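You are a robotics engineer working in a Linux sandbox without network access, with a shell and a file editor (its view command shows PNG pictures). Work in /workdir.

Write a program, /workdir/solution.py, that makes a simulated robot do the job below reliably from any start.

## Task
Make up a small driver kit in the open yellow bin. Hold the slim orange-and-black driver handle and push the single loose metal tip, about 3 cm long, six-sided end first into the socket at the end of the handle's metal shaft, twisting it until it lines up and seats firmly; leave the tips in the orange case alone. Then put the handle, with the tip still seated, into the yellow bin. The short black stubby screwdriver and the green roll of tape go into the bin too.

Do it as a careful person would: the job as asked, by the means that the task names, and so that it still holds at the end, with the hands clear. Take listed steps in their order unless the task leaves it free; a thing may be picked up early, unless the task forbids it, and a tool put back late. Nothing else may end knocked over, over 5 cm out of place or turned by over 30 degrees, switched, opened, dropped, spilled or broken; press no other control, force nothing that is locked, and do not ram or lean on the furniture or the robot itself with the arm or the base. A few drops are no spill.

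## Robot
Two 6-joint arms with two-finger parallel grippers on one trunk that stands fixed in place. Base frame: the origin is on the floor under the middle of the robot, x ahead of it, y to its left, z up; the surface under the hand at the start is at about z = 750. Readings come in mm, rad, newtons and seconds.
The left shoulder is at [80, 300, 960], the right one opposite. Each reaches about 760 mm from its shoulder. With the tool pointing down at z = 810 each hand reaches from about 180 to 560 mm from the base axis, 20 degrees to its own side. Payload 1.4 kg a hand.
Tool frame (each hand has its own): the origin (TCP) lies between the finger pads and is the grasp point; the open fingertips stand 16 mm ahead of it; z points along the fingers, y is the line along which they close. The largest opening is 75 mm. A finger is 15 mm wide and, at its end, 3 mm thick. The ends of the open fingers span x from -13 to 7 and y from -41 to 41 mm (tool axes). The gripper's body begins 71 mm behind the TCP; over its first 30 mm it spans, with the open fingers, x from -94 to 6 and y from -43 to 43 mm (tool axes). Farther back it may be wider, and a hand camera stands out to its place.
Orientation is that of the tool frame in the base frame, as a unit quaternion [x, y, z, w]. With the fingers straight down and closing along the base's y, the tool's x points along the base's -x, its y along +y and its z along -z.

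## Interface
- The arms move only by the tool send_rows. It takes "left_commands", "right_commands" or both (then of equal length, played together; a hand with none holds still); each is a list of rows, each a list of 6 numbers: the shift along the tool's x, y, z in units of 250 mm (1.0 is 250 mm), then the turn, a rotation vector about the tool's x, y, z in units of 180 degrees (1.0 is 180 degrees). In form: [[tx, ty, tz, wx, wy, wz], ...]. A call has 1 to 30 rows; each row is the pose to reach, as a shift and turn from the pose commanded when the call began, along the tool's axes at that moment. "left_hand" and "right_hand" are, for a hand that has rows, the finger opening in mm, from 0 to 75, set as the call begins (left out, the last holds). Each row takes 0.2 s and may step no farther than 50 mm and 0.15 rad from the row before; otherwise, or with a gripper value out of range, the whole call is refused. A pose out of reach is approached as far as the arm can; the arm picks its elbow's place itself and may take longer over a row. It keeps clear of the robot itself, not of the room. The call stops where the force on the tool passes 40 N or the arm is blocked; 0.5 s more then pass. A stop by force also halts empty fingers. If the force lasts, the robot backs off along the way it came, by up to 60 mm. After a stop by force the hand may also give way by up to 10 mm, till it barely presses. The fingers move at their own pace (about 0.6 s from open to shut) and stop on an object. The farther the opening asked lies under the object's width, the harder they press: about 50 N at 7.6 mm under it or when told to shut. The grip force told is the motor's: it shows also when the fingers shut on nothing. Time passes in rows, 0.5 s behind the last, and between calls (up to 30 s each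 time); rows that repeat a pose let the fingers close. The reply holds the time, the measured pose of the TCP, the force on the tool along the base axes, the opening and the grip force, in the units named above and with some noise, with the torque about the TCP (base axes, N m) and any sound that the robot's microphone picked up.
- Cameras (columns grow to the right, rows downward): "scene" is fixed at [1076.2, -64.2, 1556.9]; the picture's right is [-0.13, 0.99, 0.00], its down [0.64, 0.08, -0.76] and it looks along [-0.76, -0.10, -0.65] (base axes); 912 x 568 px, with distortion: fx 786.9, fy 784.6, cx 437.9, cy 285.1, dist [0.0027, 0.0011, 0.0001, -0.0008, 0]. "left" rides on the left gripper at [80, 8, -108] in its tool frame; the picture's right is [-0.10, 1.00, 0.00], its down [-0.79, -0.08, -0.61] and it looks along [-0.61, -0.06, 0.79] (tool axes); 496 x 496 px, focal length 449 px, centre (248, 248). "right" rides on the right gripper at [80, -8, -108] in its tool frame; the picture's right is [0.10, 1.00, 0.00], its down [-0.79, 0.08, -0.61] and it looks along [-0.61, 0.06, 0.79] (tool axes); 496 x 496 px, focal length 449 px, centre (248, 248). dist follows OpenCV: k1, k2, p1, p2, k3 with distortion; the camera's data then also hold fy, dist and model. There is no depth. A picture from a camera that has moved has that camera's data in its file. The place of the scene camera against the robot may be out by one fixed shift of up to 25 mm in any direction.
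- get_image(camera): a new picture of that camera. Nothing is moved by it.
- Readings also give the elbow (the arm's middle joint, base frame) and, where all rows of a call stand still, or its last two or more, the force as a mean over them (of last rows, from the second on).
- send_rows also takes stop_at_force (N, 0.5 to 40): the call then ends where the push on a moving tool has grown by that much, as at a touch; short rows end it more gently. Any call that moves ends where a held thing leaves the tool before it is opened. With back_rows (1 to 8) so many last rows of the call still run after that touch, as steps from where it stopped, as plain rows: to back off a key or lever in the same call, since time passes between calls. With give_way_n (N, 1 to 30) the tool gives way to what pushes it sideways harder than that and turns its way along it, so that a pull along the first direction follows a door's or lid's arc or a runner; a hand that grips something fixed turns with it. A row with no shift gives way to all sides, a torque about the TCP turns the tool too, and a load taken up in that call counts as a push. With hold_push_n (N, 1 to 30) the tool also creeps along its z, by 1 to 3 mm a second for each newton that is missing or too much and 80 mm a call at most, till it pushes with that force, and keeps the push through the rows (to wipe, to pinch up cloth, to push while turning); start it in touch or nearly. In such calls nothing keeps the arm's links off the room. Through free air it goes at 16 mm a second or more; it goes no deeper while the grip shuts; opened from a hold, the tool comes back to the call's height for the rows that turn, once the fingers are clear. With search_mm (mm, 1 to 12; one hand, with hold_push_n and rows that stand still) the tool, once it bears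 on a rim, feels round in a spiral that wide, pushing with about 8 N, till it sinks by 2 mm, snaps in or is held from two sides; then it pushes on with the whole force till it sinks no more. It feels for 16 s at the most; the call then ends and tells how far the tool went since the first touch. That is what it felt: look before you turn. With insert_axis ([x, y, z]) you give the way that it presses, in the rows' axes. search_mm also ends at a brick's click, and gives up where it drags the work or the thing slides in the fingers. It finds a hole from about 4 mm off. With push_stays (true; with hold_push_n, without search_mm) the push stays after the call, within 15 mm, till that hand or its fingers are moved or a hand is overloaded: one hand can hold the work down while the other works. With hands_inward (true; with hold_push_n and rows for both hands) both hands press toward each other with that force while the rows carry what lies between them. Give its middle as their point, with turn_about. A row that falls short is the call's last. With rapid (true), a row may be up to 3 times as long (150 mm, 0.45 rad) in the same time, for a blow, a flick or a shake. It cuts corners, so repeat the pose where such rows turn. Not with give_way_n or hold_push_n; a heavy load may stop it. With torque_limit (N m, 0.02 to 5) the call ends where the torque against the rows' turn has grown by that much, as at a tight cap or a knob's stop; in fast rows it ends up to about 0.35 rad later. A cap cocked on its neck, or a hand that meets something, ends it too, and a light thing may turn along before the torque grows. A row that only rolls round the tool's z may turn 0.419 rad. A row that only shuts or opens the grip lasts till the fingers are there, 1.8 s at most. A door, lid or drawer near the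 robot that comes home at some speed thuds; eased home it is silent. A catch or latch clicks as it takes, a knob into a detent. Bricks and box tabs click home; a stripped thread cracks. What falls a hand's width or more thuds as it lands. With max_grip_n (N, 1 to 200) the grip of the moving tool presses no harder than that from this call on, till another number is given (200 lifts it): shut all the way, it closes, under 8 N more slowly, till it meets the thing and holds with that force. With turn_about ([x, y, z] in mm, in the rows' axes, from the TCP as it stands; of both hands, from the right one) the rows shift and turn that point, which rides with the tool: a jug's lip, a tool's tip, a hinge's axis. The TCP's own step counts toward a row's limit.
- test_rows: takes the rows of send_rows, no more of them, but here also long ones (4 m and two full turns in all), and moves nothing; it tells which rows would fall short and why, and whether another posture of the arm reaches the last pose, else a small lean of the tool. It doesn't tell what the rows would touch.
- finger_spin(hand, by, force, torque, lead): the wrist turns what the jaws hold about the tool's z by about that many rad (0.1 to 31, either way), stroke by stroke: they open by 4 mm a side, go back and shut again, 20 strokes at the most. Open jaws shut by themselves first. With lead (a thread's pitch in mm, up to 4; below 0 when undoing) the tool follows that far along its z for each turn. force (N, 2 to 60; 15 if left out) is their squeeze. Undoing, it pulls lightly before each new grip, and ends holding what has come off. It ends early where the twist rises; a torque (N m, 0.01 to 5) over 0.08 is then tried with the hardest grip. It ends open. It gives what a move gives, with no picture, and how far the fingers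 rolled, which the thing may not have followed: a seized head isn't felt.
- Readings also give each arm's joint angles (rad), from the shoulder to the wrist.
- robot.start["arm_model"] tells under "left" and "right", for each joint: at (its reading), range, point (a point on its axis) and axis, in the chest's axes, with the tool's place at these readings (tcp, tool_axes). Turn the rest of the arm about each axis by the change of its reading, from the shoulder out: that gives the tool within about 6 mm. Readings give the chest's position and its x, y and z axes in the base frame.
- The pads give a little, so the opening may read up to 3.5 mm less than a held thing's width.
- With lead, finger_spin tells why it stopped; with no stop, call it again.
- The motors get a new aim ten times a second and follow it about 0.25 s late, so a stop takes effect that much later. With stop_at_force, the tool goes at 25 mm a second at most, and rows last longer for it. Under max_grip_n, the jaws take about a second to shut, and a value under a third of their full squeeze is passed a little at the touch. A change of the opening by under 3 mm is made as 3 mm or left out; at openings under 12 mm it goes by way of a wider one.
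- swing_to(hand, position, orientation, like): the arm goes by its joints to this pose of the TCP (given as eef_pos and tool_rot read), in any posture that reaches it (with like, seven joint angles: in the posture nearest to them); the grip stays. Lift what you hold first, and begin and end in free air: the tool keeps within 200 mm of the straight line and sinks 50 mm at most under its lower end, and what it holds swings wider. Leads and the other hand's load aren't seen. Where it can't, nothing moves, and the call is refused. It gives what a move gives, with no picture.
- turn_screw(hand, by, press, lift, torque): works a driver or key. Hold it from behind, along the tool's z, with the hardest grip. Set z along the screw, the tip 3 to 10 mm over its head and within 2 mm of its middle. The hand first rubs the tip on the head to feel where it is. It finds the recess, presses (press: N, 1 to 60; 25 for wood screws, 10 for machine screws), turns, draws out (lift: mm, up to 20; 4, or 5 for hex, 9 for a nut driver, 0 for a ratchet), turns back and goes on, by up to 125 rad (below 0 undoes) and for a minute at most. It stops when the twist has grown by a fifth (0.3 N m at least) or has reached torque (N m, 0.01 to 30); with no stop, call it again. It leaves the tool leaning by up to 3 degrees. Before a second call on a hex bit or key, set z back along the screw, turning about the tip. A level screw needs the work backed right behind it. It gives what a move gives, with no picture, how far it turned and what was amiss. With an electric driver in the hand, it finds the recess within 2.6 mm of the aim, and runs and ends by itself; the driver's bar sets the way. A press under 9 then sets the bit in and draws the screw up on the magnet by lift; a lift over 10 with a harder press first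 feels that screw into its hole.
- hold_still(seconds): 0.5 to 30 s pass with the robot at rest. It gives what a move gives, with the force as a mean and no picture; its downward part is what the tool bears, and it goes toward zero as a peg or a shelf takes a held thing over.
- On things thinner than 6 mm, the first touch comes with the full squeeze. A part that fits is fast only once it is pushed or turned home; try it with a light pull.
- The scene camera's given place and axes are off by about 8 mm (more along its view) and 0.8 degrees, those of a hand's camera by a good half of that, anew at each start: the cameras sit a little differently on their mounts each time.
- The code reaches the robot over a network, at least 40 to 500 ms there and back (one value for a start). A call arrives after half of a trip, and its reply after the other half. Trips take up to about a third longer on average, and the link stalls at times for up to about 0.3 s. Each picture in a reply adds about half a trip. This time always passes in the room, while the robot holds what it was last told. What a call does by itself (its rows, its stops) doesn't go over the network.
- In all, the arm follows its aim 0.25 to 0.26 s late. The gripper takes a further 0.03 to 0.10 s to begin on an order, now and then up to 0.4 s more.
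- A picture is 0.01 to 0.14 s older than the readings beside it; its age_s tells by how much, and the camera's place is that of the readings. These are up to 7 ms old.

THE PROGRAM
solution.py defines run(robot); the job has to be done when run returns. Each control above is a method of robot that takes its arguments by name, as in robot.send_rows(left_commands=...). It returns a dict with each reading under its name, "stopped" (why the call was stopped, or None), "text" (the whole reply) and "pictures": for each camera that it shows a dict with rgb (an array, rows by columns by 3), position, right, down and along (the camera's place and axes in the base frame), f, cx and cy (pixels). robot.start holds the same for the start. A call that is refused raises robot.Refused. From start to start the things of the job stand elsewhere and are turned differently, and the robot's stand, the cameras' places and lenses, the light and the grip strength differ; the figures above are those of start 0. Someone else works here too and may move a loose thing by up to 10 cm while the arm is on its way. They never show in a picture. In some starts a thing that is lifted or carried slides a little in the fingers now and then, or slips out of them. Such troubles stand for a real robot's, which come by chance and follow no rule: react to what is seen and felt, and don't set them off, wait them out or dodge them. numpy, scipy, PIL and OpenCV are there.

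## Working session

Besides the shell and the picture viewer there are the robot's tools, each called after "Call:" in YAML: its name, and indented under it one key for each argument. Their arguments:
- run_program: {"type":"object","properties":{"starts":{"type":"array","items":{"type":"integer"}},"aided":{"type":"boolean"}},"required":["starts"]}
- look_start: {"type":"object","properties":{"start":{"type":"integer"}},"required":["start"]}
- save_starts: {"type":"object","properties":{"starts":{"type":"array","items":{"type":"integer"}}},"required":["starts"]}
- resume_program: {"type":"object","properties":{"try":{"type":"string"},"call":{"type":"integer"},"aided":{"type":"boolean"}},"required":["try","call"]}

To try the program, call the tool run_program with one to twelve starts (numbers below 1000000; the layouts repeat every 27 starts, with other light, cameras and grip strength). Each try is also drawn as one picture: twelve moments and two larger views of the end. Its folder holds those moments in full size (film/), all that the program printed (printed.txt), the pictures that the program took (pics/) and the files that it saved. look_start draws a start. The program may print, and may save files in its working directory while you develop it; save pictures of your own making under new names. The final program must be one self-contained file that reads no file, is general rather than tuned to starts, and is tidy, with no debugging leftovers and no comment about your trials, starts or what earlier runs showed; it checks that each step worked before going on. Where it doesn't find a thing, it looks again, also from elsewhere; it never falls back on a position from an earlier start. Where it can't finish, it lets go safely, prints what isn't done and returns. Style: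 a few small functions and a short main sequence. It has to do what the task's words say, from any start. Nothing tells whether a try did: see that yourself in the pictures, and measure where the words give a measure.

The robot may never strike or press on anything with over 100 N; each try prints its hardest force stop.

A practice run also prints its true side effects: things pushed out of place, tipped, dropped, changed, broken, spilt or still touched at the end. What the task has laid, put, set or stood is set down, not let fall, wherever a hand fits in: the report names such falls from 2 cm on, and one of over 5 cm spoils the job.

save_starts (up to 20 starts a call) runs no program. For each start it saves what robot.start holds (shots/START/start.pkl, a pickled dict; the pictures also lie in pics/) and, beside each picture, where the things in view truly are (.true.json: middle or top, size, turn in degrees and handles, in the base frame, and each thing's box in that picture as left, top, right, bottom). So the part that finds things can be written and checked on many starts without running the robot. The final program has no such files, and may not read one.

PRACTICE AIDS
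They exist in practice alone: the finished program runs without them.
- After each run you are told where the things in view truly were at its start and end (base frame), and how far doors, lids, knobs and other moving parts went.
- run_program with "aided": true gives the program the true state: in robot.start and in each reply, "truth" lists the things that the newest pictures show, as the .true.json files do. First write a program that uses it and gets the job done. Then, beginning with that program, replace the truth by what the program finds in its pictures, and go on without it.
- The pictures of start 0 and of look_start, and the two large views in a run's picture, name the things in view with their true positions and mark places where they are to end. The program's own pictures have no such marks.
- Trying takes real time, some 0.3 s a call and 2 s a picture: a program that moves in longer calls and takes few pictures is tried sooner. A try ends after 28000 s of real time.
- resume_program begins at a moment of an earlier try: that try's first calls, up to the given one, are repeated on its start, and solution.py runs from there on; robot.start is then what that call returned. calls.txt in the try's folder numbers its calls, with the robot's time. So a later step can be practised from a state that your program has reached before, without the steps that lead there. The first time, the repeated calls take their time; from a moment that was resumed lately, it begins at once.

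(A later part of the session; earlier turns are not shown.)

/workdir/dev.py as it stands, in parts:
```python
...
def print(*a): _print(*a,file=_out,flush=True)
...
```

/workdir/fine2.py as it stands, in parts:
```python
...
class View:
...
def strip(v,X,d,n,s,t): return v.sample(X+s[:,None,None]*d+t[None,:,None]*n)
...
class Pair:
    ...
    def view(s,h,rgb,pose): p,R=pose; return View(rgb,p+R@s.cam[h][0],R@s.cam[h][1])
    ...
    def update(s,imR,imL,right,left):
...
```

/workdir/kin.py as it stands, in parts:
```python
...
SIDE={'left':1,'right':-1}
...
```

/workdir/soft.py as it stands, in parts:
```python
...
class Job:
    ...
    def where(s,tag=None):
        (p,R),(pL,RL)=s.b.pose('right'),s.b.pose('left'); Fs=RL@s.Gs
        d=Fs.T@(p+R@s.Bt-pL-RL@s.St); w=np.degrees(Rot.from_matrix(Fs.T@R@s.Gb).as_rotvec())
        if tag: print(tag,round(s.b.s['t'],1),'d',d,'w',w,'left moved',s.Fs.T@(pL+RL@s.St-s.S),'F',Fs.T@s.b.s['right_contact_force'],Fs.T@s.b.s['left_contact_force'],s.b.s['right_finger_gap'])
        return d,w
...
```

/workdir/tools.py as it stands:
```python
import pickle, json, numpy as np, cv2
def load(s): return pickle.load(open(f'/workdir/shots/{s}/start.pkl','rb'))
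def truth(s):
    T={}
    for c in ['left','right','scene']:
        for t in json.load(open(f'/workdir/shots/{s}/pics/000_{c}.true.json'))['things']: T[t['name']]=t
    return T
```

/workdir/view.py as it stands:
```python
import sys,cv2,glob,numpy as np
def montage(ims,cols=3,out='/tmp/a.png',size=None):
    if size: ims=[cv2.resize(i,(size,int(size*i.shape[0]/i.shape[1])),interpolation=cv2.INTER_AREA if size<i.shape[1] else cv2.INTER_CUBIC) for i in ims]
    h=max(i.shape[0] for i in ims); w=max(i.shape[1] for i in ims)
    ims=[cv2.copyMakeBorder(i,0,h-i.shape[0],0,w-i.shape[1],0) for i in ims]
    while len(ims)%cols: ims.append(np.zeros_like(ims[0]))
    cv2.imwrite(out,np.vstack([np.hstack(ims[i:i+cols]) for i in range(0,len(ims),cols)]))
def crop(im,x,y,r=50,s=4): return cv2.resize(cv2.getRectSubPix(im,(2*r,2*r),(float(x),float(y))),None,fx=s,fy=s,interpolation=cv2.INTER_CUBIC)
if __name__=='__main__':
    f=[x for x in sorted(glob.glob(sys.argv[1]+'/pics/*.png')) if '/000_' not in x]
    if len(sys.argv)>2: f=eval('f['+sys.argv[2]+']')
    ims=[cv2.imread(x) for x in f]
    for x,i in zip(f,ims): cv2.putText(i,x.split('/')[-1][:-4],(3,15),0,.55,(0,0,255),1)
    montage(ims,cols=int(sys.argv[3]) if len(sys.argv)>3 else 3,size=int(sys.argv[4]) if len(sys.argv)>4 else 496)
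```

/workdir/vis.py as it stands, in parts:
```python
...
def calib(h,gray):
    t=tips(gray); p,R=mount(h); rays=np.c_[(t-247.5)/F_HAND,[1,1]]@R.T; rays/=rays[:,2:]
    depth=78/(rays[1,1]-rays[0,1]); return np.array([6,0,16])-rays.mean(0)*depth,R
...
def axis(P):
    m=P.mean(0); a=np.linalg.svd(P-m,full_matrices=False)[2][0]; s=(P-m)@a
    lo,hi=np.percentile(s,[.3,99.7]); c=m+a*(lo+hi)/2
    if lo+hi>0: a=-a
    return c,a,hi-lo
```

```bash
cd /workdir; cat > /tmp/m.py <<'E'
import sys,pickle; sys.path.insert(0,'/workdir')
from view import *
ims=[]
for s in (1,10,13,22):
    L=pickle.load(open(f'/workdir/runs/019_start{s}/log.pkl','rb'))
    x=[r['pictures'][c]['rgb'][...,::-1].copy() for c,r,_ in L if c!='scene']
    ims+=[x[i] for i in (1,2,3,4,7,8,-3,-2,-1)]
montage(ims,9,size=220)
E
python3 /tmp/m.py; cat runs/019_start22/out.txt | head -20
```

```text
left [398.7 300.6 956.2] [-1.4  0.4 -6. ]
left [290. 300. 980.] [ 3.2 -0.4  1.3]
right [ 398.8 -300.8  954.9] [-1.6  0.9 -5.8]
right [ 290. -300.  980.] [1.1 0.6 3.7]
left [341.91 402.61 990.  ] [-2.81 -0.81  2.  ]
left [349.78 222.35 990.  ] [-0.08  1.45  1.7 ]
left [272.13  87.87 990.  ] [ 2.77 -1.67  0.8 ]
left [226. 297. 850.] [ 1.6 -2.1  3.8]
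left [ 73. 477. 870.] [10.1 -1.6  0.9]
left [366. 272. 870.] [3.7 7.3 3.5]
left [290. 300. 980.] [ 6.9 -1.  -4.1]
right [ 341.91 -402.61  990.  ] [-3.11  0.91  2.4 ]
right [ 349.78 -222.35  990.  ] [2.12 1.65 1.4 ]
right [272.13 -87.87 990.  ] [ 1.37  0.27 -3.  ]
right [336.04 216.   870.  ] [  3.36 -11.7   12.4 ]
right [342.95 106.87 830.  ] [-4.95 92.03 47.6 ]
right [ 289.81 -107.16  990.  ] [-15.91  10.26 -49.3 ]
right [378.83 -93.24 980.  ] [-22.83   0.24  -7.9 ]
right [ 290. -300.  980.] [ -6.7   9.2 -40.6]
```

View /tmp/a.png

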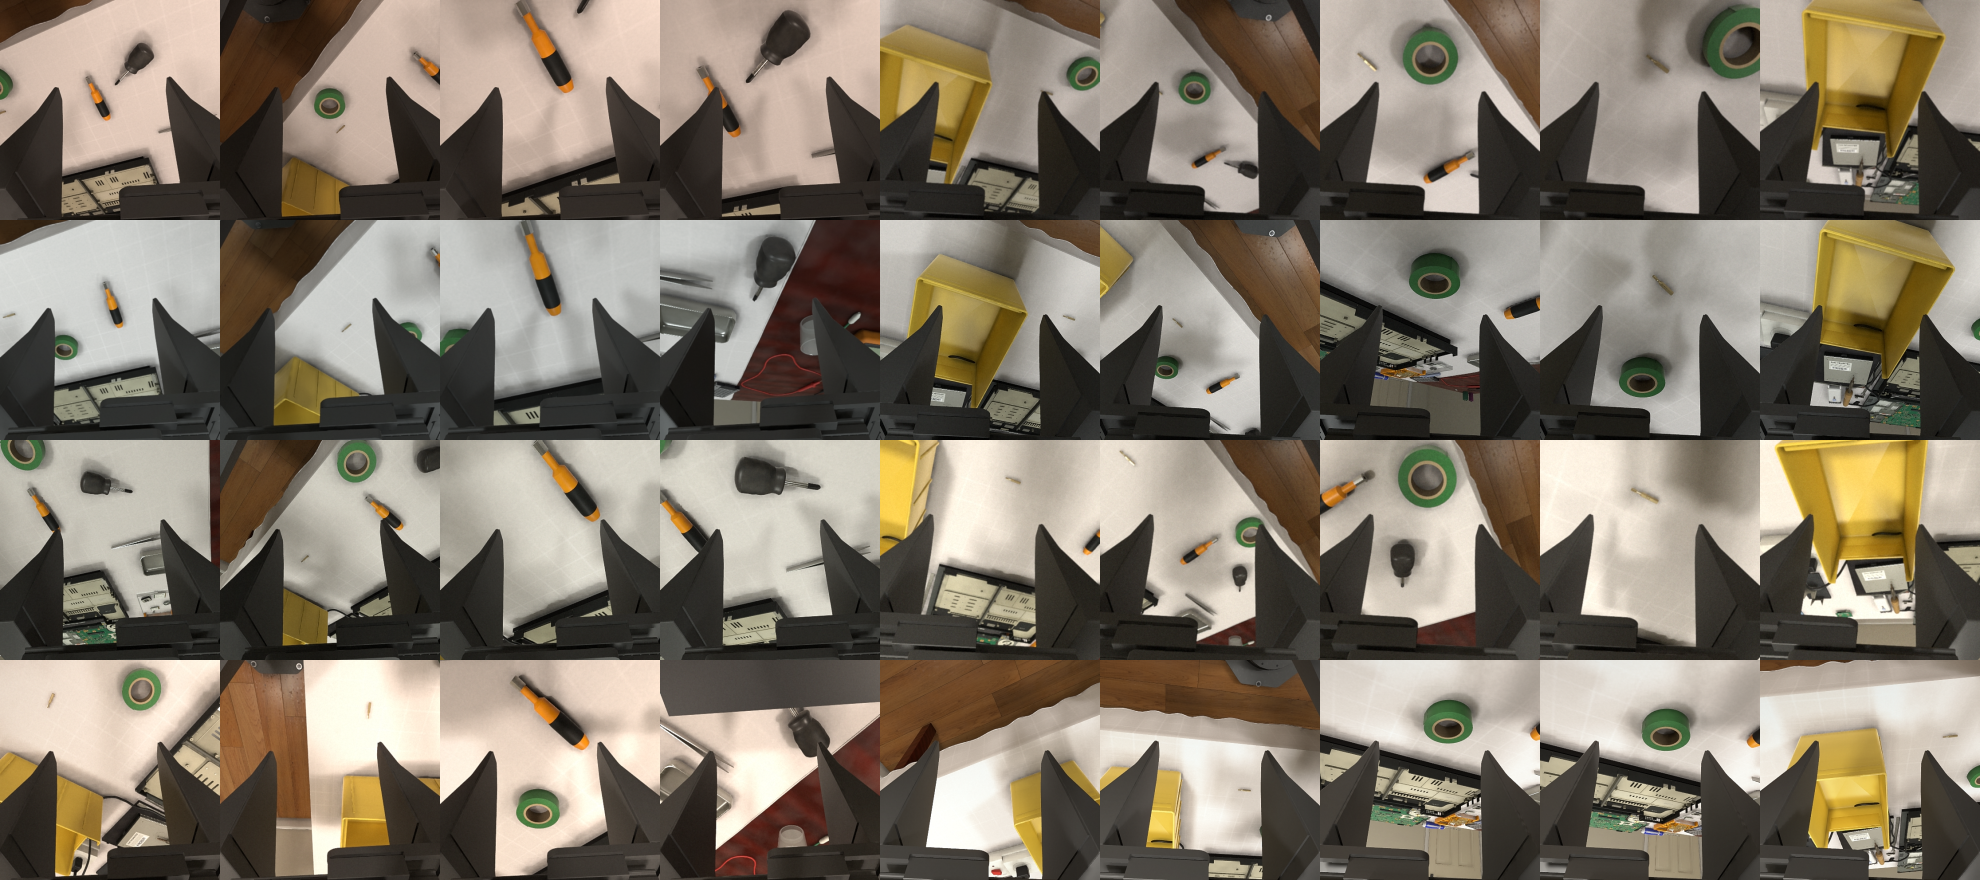

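```bash
cd /workdir; cat > /tmp/t.py <<'E'
import pickle,sys; sys.path.insert(0,'/workdir')
from view import *
for f in ('kin','vis','fine2'): exec(open(f'/workdir/{f}.py').read())
pose=lambda s,h:(np.array(s[h+'_eef_pos']), Rot.from_quat(s[h+'_tool_rot']).as_matrix())
ims=[]
for st in (1,6,13):
    L=pickle.load(open(f'/workdir/runs/019_start{st}/log.pkl','rb'))
    T={}
    for c,r,s in L: T.update({t['name']:t for t in r['truth']})
    cam={h:calib(h,np.max([r['pictures'][c]['rgb'].mean(2) for c,r,s in L if c==h],0)) for h in SIDE}; print(st,cam['left'][0],cam['right'][0])
    for i,name,z in ((4,'bit handle',759),(5,'stubby screwdriver',766),(-3,'insulating tape',759),(-2,'T10 star bit',752)):
        c,r,s=L[i]; p,R=pose(s,c); v=View(r['pictures'][c]['rgb'],p+R@cam[c][0],R@cam[c][1]); t=T[name]
        a=np.radians(t['yaw']+(0 if 'stub' in name else 90)); d=np.array([np.cos(a),np.sin(a),0]); n=np.cross([0,0,1],d)
        X=np.array([*t['centre'][:2],z]); k=.3 if 'T10' not in name else .15
        ims.append(np.clip(strip(v,X,n,d,np.arange(-130,130)*-k,np.arange(-230,230)*k)[...,::-1]*200,0,255).astype(np.uint8))
        for j in range(30,460,100): ims[-1][:8,j]=(0,0,255)
montage(ims,4)
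L=pickle.load(open(f'/workdir/runs/019_start22/log.pkl','rb')); print(L[-2][2]['stopped'],L[-2][2]['text'][-700:])
E
python3 /tmp/t.py
```

```text
1 [  74.25    5.4  -103.76] [  80.16   -7.9  -107.51]
6 [  80.1     7.85 -109.89] [  81.83   -5.94 -114.76]
13 [  80.28    7.75 -111.11] [  74.31   -4.5  -107.43]
None  angles: [0.005, 0.037, 0.0, 1.805, 1.306, 1.573, -0.003]
left_elbow: [89.9, 300.0, 1224.2]
right_eef_pos: [338.0, 198.9, 877.6]
right_tool_rot: [-0.494, 0.836, 0.121, 0.209]
right_contact_force: [-4.1, -7.7, -1.4]
right_moment: [0.03, -0.01, 0.03]
right_finger_gap: 74.9
right_finger_force: 0.0
right_joint angles: [1.063, 1.025, 0.0, 0.731, 0.897, 1.574, -0.003]
right_elbow: [179.1, -85.0, 1097.0]
right hand out of reach, approached as far as the arm can: row 1 (row 1: the arm would meet the other arm; short by 30.0 mm and 0.087 rad)
right joints allow a turn about the tool's z of: [2.094, 0.0]
chest position: [-0.1, 0.0, 959.9]
chest axes: [[1.0, 0.0, 0.0], [0.0, 1.0, 0.0], [0.0, 0.0, 1.0]]
```

View /tmp/a.png

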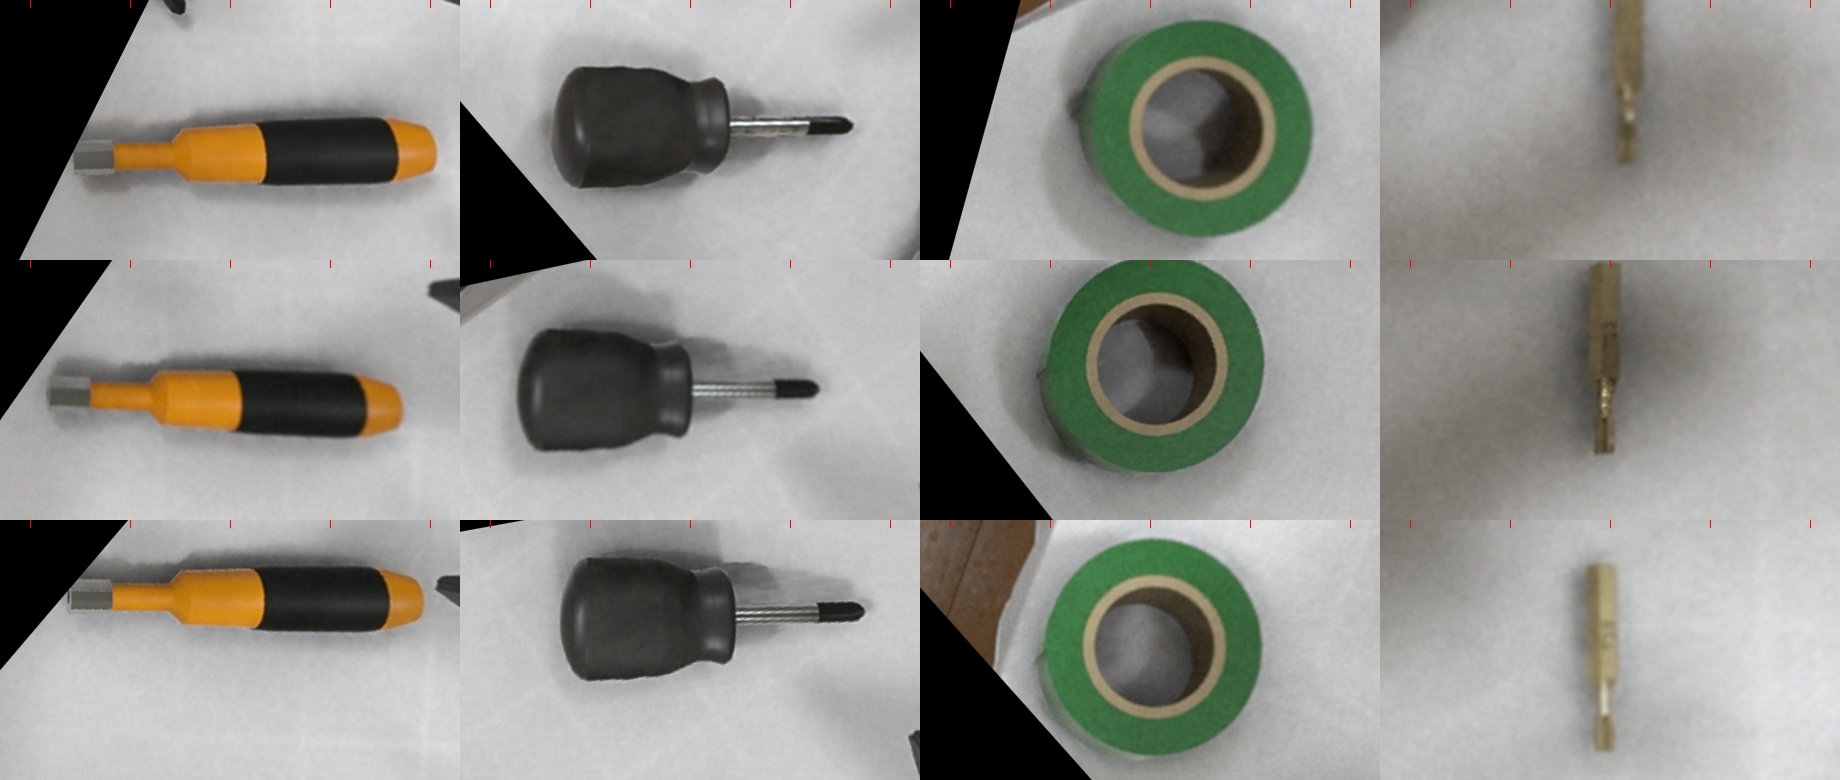

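```bash
mkdir -p /workdir/src; cd /workdir/src; cat > a_head.py <<'E'
"""Seat the loose tip in the driver handle, then put handle, stubby driver and tape into the bin.

Lengths are in mm and forces in N. A pose is a pair (position, rotation matrix) in the base frame.
"""
from dataclasses import dataclass
from itertools import product

import cv2
import numpy as np
from scipy import ndimage, optimize
from scipy.spatial.transform import Rotation

TABLE = 750.0
UP = np.array([0.0, 0.0, 1.0])
SIDE = {"left": 1, "right": -1}
OTHER = {"left": "right", "right": "left"}


class Failed(Exception):
    """A step did not work out."""


def unit(v):
    return np.asarray(v, float) / np.linalg.norm(v)


def ramp(v, zero, one):
    return np.clip((v - zero) / (one - zero), 0, 1)


def heading(degrees):
    return np.array([np.cos(np.radians(degrees)), np.sin(np.radians(degrees)), 0.0])


def bearing(v):
    return np.degrees(np.arctan2(v[1], v[0]))


def rx(a):
    return np.array([[1, 0, 0], [0, np.cos(a), -np.sin(a)], [0, np.sin(a), np.cos(a)]])


def ry(a):
    return np.array([[np.cos(a), 0, np.sin(a)], [0, 1, 0], [-np.sin(a), 0, np.cos(a)]])


def rz(a):
    return np.array([[np.cos(a), -np.sin(a), 0], [np.sin(a), np.cos(a), 0], [0, 0, 1]])


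def turned(degrees):
    """Rotation matrix of a rotation vector in degrees."""
    return Rotation.from_rotvec(np.radians(degrees)).as_matrix()


def down(yaw, pitch=0, roll=0):
    """Fingers down, tool x heading `yaw`; then rolled about that heading and pitched about tool y."""
    return rz(np.radians(yaw)) @ rx(np.pi + np.radians(roll)) @ ry(np.radians(pitch))


E
cat > c_see.py <<'E'
# ---------------------------------------------------------------- pictures

HAND_FOCAL, HAND_CENTRE = 449.4, 247.5


class View:
    """A picture with its camera; colours are scaled so that the pale mat is white."""

    def __init__(self, picture, origin, axes, fingers=None):
        self.origin, self.axes, self.fingers = origin, axes, fingers
        self.focal = np.array([picture["f"], picture.get("fy", picture["f"])])
        self.centre = np.array([picture["cx"], picture["cy"]]) - 0.5
        self.dist = picture.get("dist", np.zeros(5))
        rgb = picture["rgb"].astype(np.float32)
        top = rgb.max(2)
        pale = rgb.min(2) > 0.68 * top
        pale &= top >= np.percentile(top[pale], 70)
        self.image = rgb / np.median(rgb[pale], 0)

    def pixel(self, points):
        u = (points - self.origin) @ self.axes
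        x, y = np.moveaxis(np.clip(u[..., :2] / np.maximum(u[..., 2:], 1), -1.3, 1.3), -1, 0)
        k1, k2, p1, p2, k3 = self.dist
        r = x * x + y * y
        k = 1 + r * (k1 + r * (k2 + r * k3))
        bent = [x * k + 2 * p1 * x * y + p2 * (r + 2 * x * x), y * k + 2 * p2 * x * y + p1 * (r + 2 * y * y)]
        return np.stack(bent, -1) * self.focal + self.centre

    def sample(self, points):
        return cv2.remap(self.image, self.pixel(points).astype(np.float32), None, cv2.INTER_LINEAR)

    def strip(self, start, along, across, s, t):
        return self.sample(start + s[:, None, None] * along + t[None, :, None] * across)

    def visible(self, points):
        """Which points lie in the picture and not behind the camera's own gripper."""
        uv = self.pixel(points)
        seen = np.all((uv > 0) & (uv < np.array(self.image.shape[1::-1]) - 1), -1)
        if self.fingers:
            (p, R), gap = self.fingers
            eye, ray = (self.origin - p) @ R, (points - self.origin) @ R
            z = eye[2] + ray[..., 2] * (eye[0] - 10) / np.maximum(-ray[..., 0], 1e-3)
            y = eye[1] + ray[..., 1] * (18 - eye[2]) / np.maximum(ray[..., 2], 1e-3)
            seen &= (z > 19) | ((abs(y) < gap / 2 - 2) & (z > -66))
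        return seen

    def frame(self, point, axis):
        """For a rod through a point: the direction across it in the picture, and that toward the camera."""
        across = unit(np.cross(axis, point - self.origin))
        return across, np.cross(axis, across)


def warmth(c):
    return (c[..., 0] - c[..., 2]) / (c[..., 0] + c[..., 2] + 0.1)


def hue(c):
    return (c[..., 1] - c[..., 2]) / np.maximum(c[..., 0] - c[..., 2], 0.02)


def orange(c):
    return ramp(warmth(c), 0.25, 0.45) * ramp(hue(c), 0.75, 0.65) * ramp(c[..., 0], 0.35, 0.5)


def yellow(c):
    return ramp(warmth(c), 0.2, 0.35) * ramp(hue(c), 0.6, 0.7)


def brass(c):
    return ramp(warmth(c), 0.02, 0.12) * ramp(warmth(c), 0.6, 0.45) * ramp(hue(c), 0.35, 0.55)


def green(c):
    return ramp((c[..., 1] - np.maximum(c[..., 0], c[..., 2])) / (c[..., 1] + 0.05), 0.08, 0.22)


def black(c):
    return ramp(c.mean(-1), 0.55, 0.38) * ramp(np.ptp(c, axis=-1), 0.14, 0.08)


def dark(c):
    return ramp(c.mean(-1), 0.9, 0.5)


@dataclass
class Shape:
    """How a lying thing looks from above. Its parts are (colour, from, to, radius) along its axis."""
    height: float
    radius: float
    parts: tuple


SHAPES = {
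    "tip": Shape(2, 2.3, ((brass, -3, 14, 2.3), (brass, -14, -3, 1.4))),
    "handle": Shape(9, 9, ((orange, 22, 40, 3.8), (orange, -3, 20, 8.5), (black, -40, -3, 9), (orange, -52, -40, 7))),
    "stubby": Shape(17, 17.5, ((black, -20, 20, 17.5), (black, 20, 32, 13), (dark, 56, 70, 3))),
    "tape": Shape(19, 31, ((green, 0, 0, 31),)),
}
TAPE_HOLE = 21


@dataclass
class Thing:
    name: str
    centre: np.ndarray
    yaw: float
    score: float = 0.0


def stencils(name, yaw, cell):
    """Masks of a thing's parts and, last, of the clear margin round them."""
    shape = SHAPES[name]
    margin = max(2.5, shape.radius / 4, 2 * cell)
    half = int((max(max(-a, b, r) for _, a, b, r in shape.parts) + 2 * margin) / cell)
    x, y = np.mgrid[-half:half + 1, -half:half + 1] * cell
    s, t = np.tensordot(rz(-np.radians(yaw))[:2, :2], [x, y], 1)
    if name == "tape":
        outside = [abs(np.hypot(s, t) - (shape.radius + TAPE_HOLE) / 2) - (shape.radius - TAPE_HOLE) / 2]
    else:
        outside = [np.maximum(abs(s - (a + b) / 2) - (b - a) / 2, abs(t) - r) for _, a, b, r in shape.parts]
    masks = [ramp(d, cell / 2, -cell / 2) for d in outside]
    masks.append(ramp(abs(np.min(outside, 0) - margin / 2 - cell / 2), margin / 2 + cell / 2, margin / 2 - cell / 2))
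    return [(m / m.sum()).astype(np.float32) for m in masks]


def match(view, name, centre, reach, cell, yaws):
    """The best fit of a thing's shape within `reach` of `centre`."""
    shape = SHAPES[name]
    steps = int(reach / cell)
    grid = np.arange(len(stencils(name, 0, cell)[0]) + 2 * steps) * cell
    x, y = np.meshgrid(grid - grid.mean(), grid - grid.mean(), indexing="ij")
    points = np.stack([x + centre[0], y + centre[1], np.full_like(x, TABLE + shape.height)], -1)
    colours, seen = view.sample(points), view.visible(points)
    maps = [colour(colours) for colour, *_ in shape.parts]
    maps.append((1 - np.max([m for m, part in zip(maps, shape.parts) if part[0] is not dark], 0)))
    maps = [cv2.GaussianBlur(np.where(seen, m, 0.3).astype(np.float32), (0, 0), 1) for m in maps]
    best = Thing(name, centre, 0)
    for yaw in yaws:
        *parts, clear = [np.maximum(cv2.matchTemplate(m, k, cv2.TM_CCORR), 0) for m, k in zip(maps, stencils(name, yaw, cell))]
        score = np.prod(parts, 0) ** (1 / len(parts)) * clear ** 2
        i, j = np.unravel_index(score.argmax(), score.shape)
        if score[i, j] > best.score:
            spot = [centre[0] + (i - steps) * cell, centre[1] + (j - steps) * cell, TABLE + shape.height]
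            best = Thing(name, np.array(spot), yaw, score[i, j])
    return best


def detect(view, name, centre, reach):
    """Find a thing in a picture: coarsely in every direction, then finely in both senses."""
    cell = 1.0 if name == "tip" else 2.5
    if name == "tape":
        return match(view, name, match(view, name, centre, reach, cell, [0]).centre, 5, 0.5, [0])
    rough = match(view, name, centre, reach, cell, range(0, 360, 10))
    yaws = rough.yaw + np.arange(-8, 9, 1.0)
    return match(view, name, rough.centre, 5, cell / 4, [*yaws, *yaws + 180] if name == "tip" else yaws)


E
cd ..; cat > /tmp/t.py <<'E'
import pickle,sys,time; sys.path.insert(0,'/workdir')
from tools import *
for f in ('a_head','c_see'): exec(open(f'/workdir/src/{f}.py').read())
np.set_printoptions(precision=0,suppress=True,linewidth=200)
N={'tip':'T10 star bit','handle':'bit handle','stubby':'stubby screwdriver','tape':'insulating tape'}
for s in range(0,40):
    p=load(s)['pictures']['scene']; T=truth(s); v=View(p,p['position'],np.c_[p['right'],p['down'],p['along']]); o=[]; t0=time.time()
    for n in N:
        t=detect(v,n,np.array([330,100.]),480 if 0 else 450)
        if N[n] not in T: o.append(f'{n} hidden {t.score:.2f}'.ljust(26)); continue
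        c=np.array(T[N[n]]['centre']); 
        if n=='stubby': c=c-25*heading(T[N[n]]['yaw'])
        ty={'tip':T[N[n]]['yaw']+180,'handle':T[N[n]]['yaw']-90,'stubby':T[N[n]]['yaw'],'tape':0}[n]
        e=np.linalg.norm(t.centre[:2]-c[:2]); o.append(f'{n} {t.score:.2f} e{e:4.0f} a{(t.yaw-ty+180)%360-180:5.0f}'+('*' if e>50 else ' '))
    print(s,*o,round(time.time()-t0,1))
E
python3 /tmp/t.py
```

```text
0 tip 0.55 e  32 a    0  handle 0.54 e  34 a   -1  stubby 0.68 e 562 a -132* tape 0.60 e  30 a    0  8.7
1 tip 0.57 e  21 a   -1  handle 0.42 e  15 a    0  stubby 0.59 e 135 a -125* tape 0.58 e  20 a    0  8.1
2 tip 0.59 e  24 a    0  handle 0.39 e  22 a    3  stubby 0.63 e 146 a  -93* tape 0.59 e  25 a    0  5.9
3 tip 0.53 e 332 a -114* handle 0.37 e  34 a    5  stubby 0.67 e  98 a -143* tape 0.57 e  32 a    0  5.5
4 tip 0.59 e  13 a    0  handle 0.45 e  11 a    0  stubby 0.56 e 154 a  -52* tape 0.62 e  15 a    0  5.4
5 tip 0.47 e  14 a    2  handle 0.50 e  17 a    1  stubby 0.50 e 235 a   -2* tape 0.57 e  15 a    0  5.7
6 tip 0.53 e 147 a   91* handle 0.35 e  35 a    4  stubby 0.66 e 150 a  133* tape 0.54 e  26 a    0  5.8
7 tip 0.52 e  19 a    3  handle 0.44 e  12 a    1  stubby 0.54 e  51 a   56* tape 0.58 e  18 a    0  5.6
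8 tip 0.48 e  20 a  178  handle 0.47 e  16 a   -2  stubby 0.66 e 495 a   59* tape 0.64 e  16 a    0  5.7
9 tip 0.56 e 370 a   13* handle 0.54 e  24 a    0  stubby 0.59 e  25 a    5  tape 0.68 e  25 a    0  5.6
10 tip 0.45 e  21 a  177  handle 0.41 e  26 a   -2  stubby 0.65 e 297 a -180* tape 0.59 e  21 a    0  5.9
11 tip 0.43 e  36 a  178  handle 0.49 e  38 a    0  stubby 0.52 e 667 a   60* tape 0.60 e  37 a    0  5.4
12 tip 0.42 e  11 a    4  handle 0.54 e  10 a   -1  stubby 0.57 e 458 a  167* tape 0.58 e  12 a    0  5.4
13 tip 0.49 e   2 a  178  handle 0.24 e   9 a    4  stubby 0.65 e 138 a  131* tape 0.54 e   6 a    0  5.4
14 tip 0.41 e  31 a    1  handle 0.44 e  36 a    2  stubby 0.52 e 257 a    6* tape 0.55 e  34 a    0  5.5
15 tip 0.41 e  21 a    1  handle 0.56 e  23 a    0  stubby 0.52 e 243 a    9* tape 0.53 e  20 a    0  5.6
16 tip 0.60 e  24 a   -1  handle 0.55 e  24 a    0  stubby 0.67 e 204 a   85* tape 0.65 e  25 a    0  5.8
17 tip 0.57 e  29 a   -1  handle 0.53 e  31 a   -1  stubby 0.70 e 575 a  -87* tape 0.67 e  28 a    0  5.6
18 tip 0.50 e  21 a    0  handle 0.56 e  17 a    1  stubby 0.70 e  21 a -176  tape 0.60 e  20 a    0  5.6
19 tip 0.53 e  26 a -180  handle 0.50 e  29 a    0  stubby 0.65 e 343 a  127* tape 0.63 e  27 a    0  5.5
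20 tip 0.44 e  18 a -180  handle 0.49 e  16 a   -1  stubby 0.67 e 187 a   25* tape 0.57 e  16 a    0  5.7
21 tip 0.48 e  38 a   -1  handle 0.45 e  35 a   -2  stubby 0.54 e 675 a -130* tape 0.55 e  34 a    0  5.9
22 tip 0.52 e  24 a -180  handle 0.38 e  23 a   -2  stubby 0.70 e  24 a    0  tape 0.60 e  24 a    0  5.7
23 tip 0.56 e  16 a  179  handle 0.12 e  13 a  176  stubby 0.54 e  11 a   -1  tape 0.57 e  16 a    0  5.7
24 tip 0.51 e  20 a    1  handle 0.52 e  17 a    1  stubby 0.69 e 186 a  112* tape 0.59 e  18 a    0  6.5
25 tip 0.46 e  36 a  179  handle 0.45 e  38 a    2  stubby 0.61 e 667 a  121* tape 0.60 e  38 a    0  6.4
26 tip 0.47 e  42 a -179  handle 0.29 e  48 a    9  stubby 0.70 e 162 a -148* tape 0.53 e  46 a    0  6.0
27 tip 0.51 e  20 a -180  handle 0.47 e  19 a    0  stubby 0.63 e 579 a   53* tape 0.57 e  20 a    0  6.0
28 tip 0.55 e  27 a -179  handle 0.45 e  26 a    2  stubby 0.55 e 416 a  138* tape 0.61 e  29 a    0  5.5
29 tip 0.44 e  20 a    3  handle 0.38 e  22 a    3  stubby 0.66 e 127 a  -94* tape 0.58 e  19 a    0  5.4
30 tip 0.58 e  28 a    0  handle 0.45 e  31 a    0  stubby 0.53 e 545 a  113* tape 0.60 e  31 a    0  5.4
31 tip 0.53 e  11 a    0  handle 0.54 e  10 a    0  stubby 0.70 e 441 a  -58* tape 0.61 e  10 a    0  5.5
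32 tip 0.48 e  42 a    1  handle 0.32 e  48 a    5  stubby 0.69 e 791 a   -6* tape 0.55 e  44 a    0  5.4
33 tip 0.60 e 695 a  -93* handle 0.37 e   8 a    4  stubby 0.67 e 188 a  132* tape 0.58 e   9 a    0  5.5
34 tip 0.60 e 731 a   91* handle 0.33 e  36 a    4  stubby 0.66 e  29 a   58  tape 0.56 e  31 a    0  5.6
35 tip 0.43 e  35 a -178  handle 0.30 e  42 a    7  stubby 0.68 e 139 a   67* tape 0.55 e  35 a    0  5.5
36 tip 0.51 e  20 a  173  handle 0.46 e  23 a   -1  stubby 0.55 e  26 a    4  tape 0.66 e  20 a    0  5.4
37 tip 0.49 e  38 a  179  handle 0.56 e  35 a    0  stubby 0.51 e 330 a   82* tape 0.58 e  36 a    0  5.4
38 tip 0.55 e  32 a -180  handle 0.23 e  44 a    3  stubby 0.64 e  87 a  -54* tape 0.56 e  32 a    0  5.5
39 tip 0.50 e  21 a    1  handle 0.61 e  23 a    0  stubby 0.56 e 456 a   72* tape 0.65 e  22 a    0  5.5
```

```bash
cd /workdir/src; python3 - <<'E'
s=open('c_see.py').read()
a=s.index('def stencils'); b=s.index('def detect')
s=s[:a]+'''def stencils(name, yaw, cell):
    """Masks of a thing's parts, and of the four quarters of the clear margin round them."""
    shape = SHAPES[name]
    gap, margin = cell / 2 + shape.radius / 10, max(2.5, shape.radius / 3)
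    half = int((max(max(-a, b, r) for _, a, b, r in shape.parts) + gap + margin) / cell) + 1
    x, y = np.mgrid[-half:half + 1, -half:half + 1] * cell
    s, t = np.tensordot(rz(-np.radians(yaw))[:2, :2], [x, y], 1)
    if name == "tape":
        outside = [abs(np.hypot(s, t) - (shape.radius + TAPE_HOLE) / 2) - (shape.radius - TAPE_HOLE) / 2]
    else:
        outside = [np.maximum(abs(s - (a + b) / 2) - (b - a) / 2, abs(t) - r) for _, a, b, r in shape.parts]
    parts = [ramp(d, cell / 2, -cell / 2) for d in outside]
    ring = ramp(abs(np.min(outside, 0) - gap - margin / 2) - margin / 2, cell / 2, -cell / 2)
    quarters = [ring * (s * i >= 0) * (t * j >= 0) for i, j in product((-1, 1), repeat=2)]
    return [(m / m.sum()).astype(np.float32) for m in parts + quarters]


def match(view, name, centre, reach, cell, yaws):
    """The best fit of a thing's shape within `reach` of `centre`."""
    shape = SHAPES[name]
    steps = int(reach / cell)
    grid = np.arange(len(stencils(name, 0, cell)[0]) + 2 * steps) * cell
    x, y = np.meshgrid(grid - grid.mean(), grid - grid.mean(), indexing="ij")
    points = np.stack([x + centre[0], y + centre[1], np.full_like(x, TABLE + shape.height)], -1)
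    colours, seen = view.sample(points), view.visible(points)
    maps = [colour(colours) for colour, *_ in shape.parts] + 4 * [shape.ground(colours)]
    maps = [cv2.GaussianBlur(np.where(seen, m, 0.3).astype(np.float32), (0, 0), 0.7) for m in maps]
    best = Thing(name, centre, 0)
    for yaw in yaws:
        fits = [cv2.matchTemplate(m, k, cv2.TM_CCORR).clip(0) for m, k in zip(maps, stencils(name, yaw, cell))]
        score = np.prod(fits[:-4], 0) ** (1 / len(shape.parts)) * np.sqrt(np.prod(fits[-4:], 0))
        i, j = np.unravel_index(score.argmax(), score.shape)
        if score[i, j] > best.score:
            spot = [centre[0] + (i - steps) * cell, centre[1] + (j - steps) * cell, TABLE + shape.height]
            best = Thing(name, np.array(spot), yaw, score[i, j])
    return best


'''+s[b:]
s=s.replace('''@dataclass
class Shape:''','''def mat(c):
    return ramp(c.mean(-1), 0.3, 0.5) * ramp(abs(warmth(c)), 0.16, 0.06) * (1 - green(c))


def mat_or_cloth(c):
    return np.maximum(mat(c) * (1 - black(c)), ramp(warmth(c), 0.12, 0.22) * ramp(hue(c), 0.28, 0.18))


def not_green(c):
    return 1 - green(c)


@dataclass
class Shape:''').replace("    parts: tuple\n","    ground: callable\n    parts: tuple\n")
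s=s.replace('Shape(2, 2.3, (','Shape(2, 2.3, mat, (').replace('Shape(9, 9, (','Shape(9, 9, mat_or_cloth, (').replace('Shape(17, 17.5, (','Shape(17, 17.5, mat_or_cloth, (').replace('Shape(19, 31, (','Shape(19, 31, not_green, (')
open('c_see.py','w').write(s)
E
cd ..; sed -i "s/    print(s,\*o,round(time.time()-t0,1))/    print(s,*o,round(time.time()-t0,1),flush=True)/; s/for s in range(0,40)/for s in eval(sys.argv[1])/" /tmp/t.py; cp /tmp/t.py t_scene.py; export OMP_NUM_THREADS=1; (python3 t_scene.py 'range(0,20)' > /tmp/o1 & python3 t_scene.py 'range(20,40)' > /tmp/o2; wait); cat /tmp/o1 /tmp/o2
```

```text
0 tip 0.78 e  32 a    1  handle 0.61 e  35 a   -1  stubby 0.68 e  40 a    2  tape 0.76 e  28 a    0  9.4
1 tip 0.85 e  21 a   -1  handle 0.42 e  15 a    2  stubby 0.58 e  16 a    7  tape 0.62 e  22 a    0  9.5
2 tip 0.79 e  24 a    0  handle 0.32 e  23 a    0  stubby 0.72 e  18 a    2  tape 0.76 e  27 a    0  9.5
3 tip 0.72 e 423 a   91* handle 0.13 e  35 a    4  stubby 0.62 e  34 a   -8  tape 0.76 e  31 a    0  9.1
4 tip 0.73 e  13 a    0  handle 0.54 e  11 a    0  stubby 0.60 e  15 a    8  tape 0.81 e  17 a    0  9.3
5 tip 0.80 e  14 a    1  handle 0.59 e  17 a    1  stubby 0.51 e  22 a  -15  tape 0.60 e  15 a    0  9.8
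6 tip 0.76 e  23 a -178  handle 0.10 e  37 a    0  stubby 0.53 e 323 a   40* tape 0.54 e  25 a    0  9.3
7 tip 0.80 e  19 a    2  handle 0.53 e  12 a    0  stubby 0.69 e  20 a   -4  tape 0.63 e  18 a    0  9.4
8 tip 0.75 e  20 a  178  handle 0.46 e  17 a   -2  stubby 0.78 e  12 a   -2  tape 0.87 e  14 a    0  9.4
9 tip 0.46 e 271 a  121* handle 0.57 e  23 a    1  stubby 0.80 e  28 a    2  tape 0.87 e  26 a    0  9.3
10 tip 0.74 e 281 a  -90* handle 0.25 e  27 a    0  stubby 0.78 e  24 a   -1  tape 0.70 e  18 a    0  9.4
11 tip 0.68 e 261 a   89* handle 0.52 e  40 a    0  stubby 0.73 e  36 a    4  tape 0.78 e  35 a    0  9.4
12 tip 0.79 e  11 a    2  handle 0.59 e   9 a   -1  stubby 0.57 e 195 a   65* tape 0.61 e  13 a    0  9.3
13 tip 0.73 e 322 a  -90* handle 0.13 e 529 a   49* stubby 0.57 e   8 a   -3  tape 0.57 e   6 a    0  8.9
14 tip 0.80 e  31 a    1  handle 0.50 e  36 a    0  stubby 0.56 e  35 a   14  tape 0.57 e  33 a    0  8.9
15 tip 0.80 e  20 a    0  handle 0.63 e  23 a    0  stubby 0.56 e  21 a   -1  tape 0.62 e  20 a    0  9.0
16 tip 0.74 e  24 a  179  handle 0.64 e  24 a    0  stubby 0.83 e  23 a   -4  tape 0.88 e  25 a    0  9.0
17 tip 0.86 e  29 a   -1  handle 0.65 e  31 a   -1  stubby 0.72 e  34 a    4  tape 0.89 e  27 a    0  9.1
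18 tip 0.79 e  21 a    0  handle 0.63 e  16 a    1  stubby 0.55 e  16 a    0  tape 0.69 e  23 a    0  9.3
19 tip 0.83 e 379 a   89* handle 0.43 e  28 a    0  stubby 0.68 e  35 a    3  tape 0.86 e  29 a    0  9.3
20 tip 0.68 e 303 a    1* handle 0.46 e  18 a    0  stubby 0.74 e   7 a    0  tape 0.69 e  14 a    0  9.7
21 tip 0.77 e  38 a   -1  handle 0.48 e  35 a    0  stubby 0.57 e  36 a   -6  tape 0.59 e  33 a    0  9.3
22 tip 0.87 e 394 a  -90* handle 0.08 e 377 a  -25* stubby 0.88 e  24 a    0  tape 0.73 e  25 a    0  9.6
23 tip 0.80 e  16 a  179  handle 0.06 e  13 a  175  stubby 0.68 e  15 a    4  tape 0.59 e  15 a    0  9.2
24 tip 0.84 e  19 a    1  handle 0.61 e  17 a    0  stubby 0.55 e  29 a    5  tape 0.64 e  18 a    0  9.1
25 tip 0.70 e 364 a   -1* handle 0.31 e  38 a    0  stubby 0.59 e 317 a  -93* tape 0.83 e  39 a    0  9.7
26 tip 0.67 e  42 a -178  handle 0.14 e 492 a  115* stubby 0.56 e 311 a -144* tape 0.51 e  45 a    0  9.2
27 tip 0.69 e  20 a -180  handle 0.50 e  18 a    0  stubby 0.67 e  18 a    0  tape 0.76 e  21 a    0  9.2
28 tip 0.71 e  27 a -179  handle 0.44 e  26 a    1  stubby 0.75 e  21 a    1  tape 0.83 e  31 a    0  9.5
29 tip 0.84 e  20 a    2  handle 0.17 e  25 a   -1  stubby 0.48 e 226 a  -20* tape 0.57 e  19 a    0  9.5
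30 tip 0.85 e  28 a    0  handle 0.48 e  33 a    0  stubby 0.75 e  35 a   -2  tape 0.82 e  30 a    0  9.3
31 tip 0.83 e  11 a    0  handle 0.63 e  11 a    0  stubby 0.61 e  13 a    8  tape 0.81 e  10 a    0  9.3
32 tip 0.79 e  41 a    1  handle 0.12 e  20 a -176  stubby 0.52 e 192 a -112* tape 0.49 e  43 a    0  9.1
33 tip 0.74 e 264 a -179* handle 0.11 e   8 a    8  stubby 0.57 e 403 a  114* tape 0.71 e  12 a    0  9.1
34 tip 0.75 e 408 a   90* handle 0.07 e  37 a    8  stubby 0.75 e  26 a   -1  tape 0.60 e  28 a    0  9.0
35 tip 0.77 e  34 a -178  handle 0.08 e  43 a   13  stubby 0.64 e  27 a   -1  tape 0.52 e  34 a    0  9.1
36 tip 0.58 e  21 a   -8  handle 0.54 e  24 a    0  stubby 0.87 e  24 a    1  tape 0.87 e  19 a    0  9.0
37 tip 0.72 e  38 a  179  handle 0.58 e  34 a    0  stubby 0.56 e 134 a  107* tape 0.70 e  38 a    0  9.1
38 tip 0.68 e  32 a  179  handle 0.09 e  51 a   -8* stubby 0.55 e  24 a   -1  tape 0.54 e  32 a    0  9.3
39 tip 0.72 e 312 a    1* handle 0.61 e  23 a    0  stubby 0.72 e  27 a    0  tape 0.88 e  22 a    0  9.5
```

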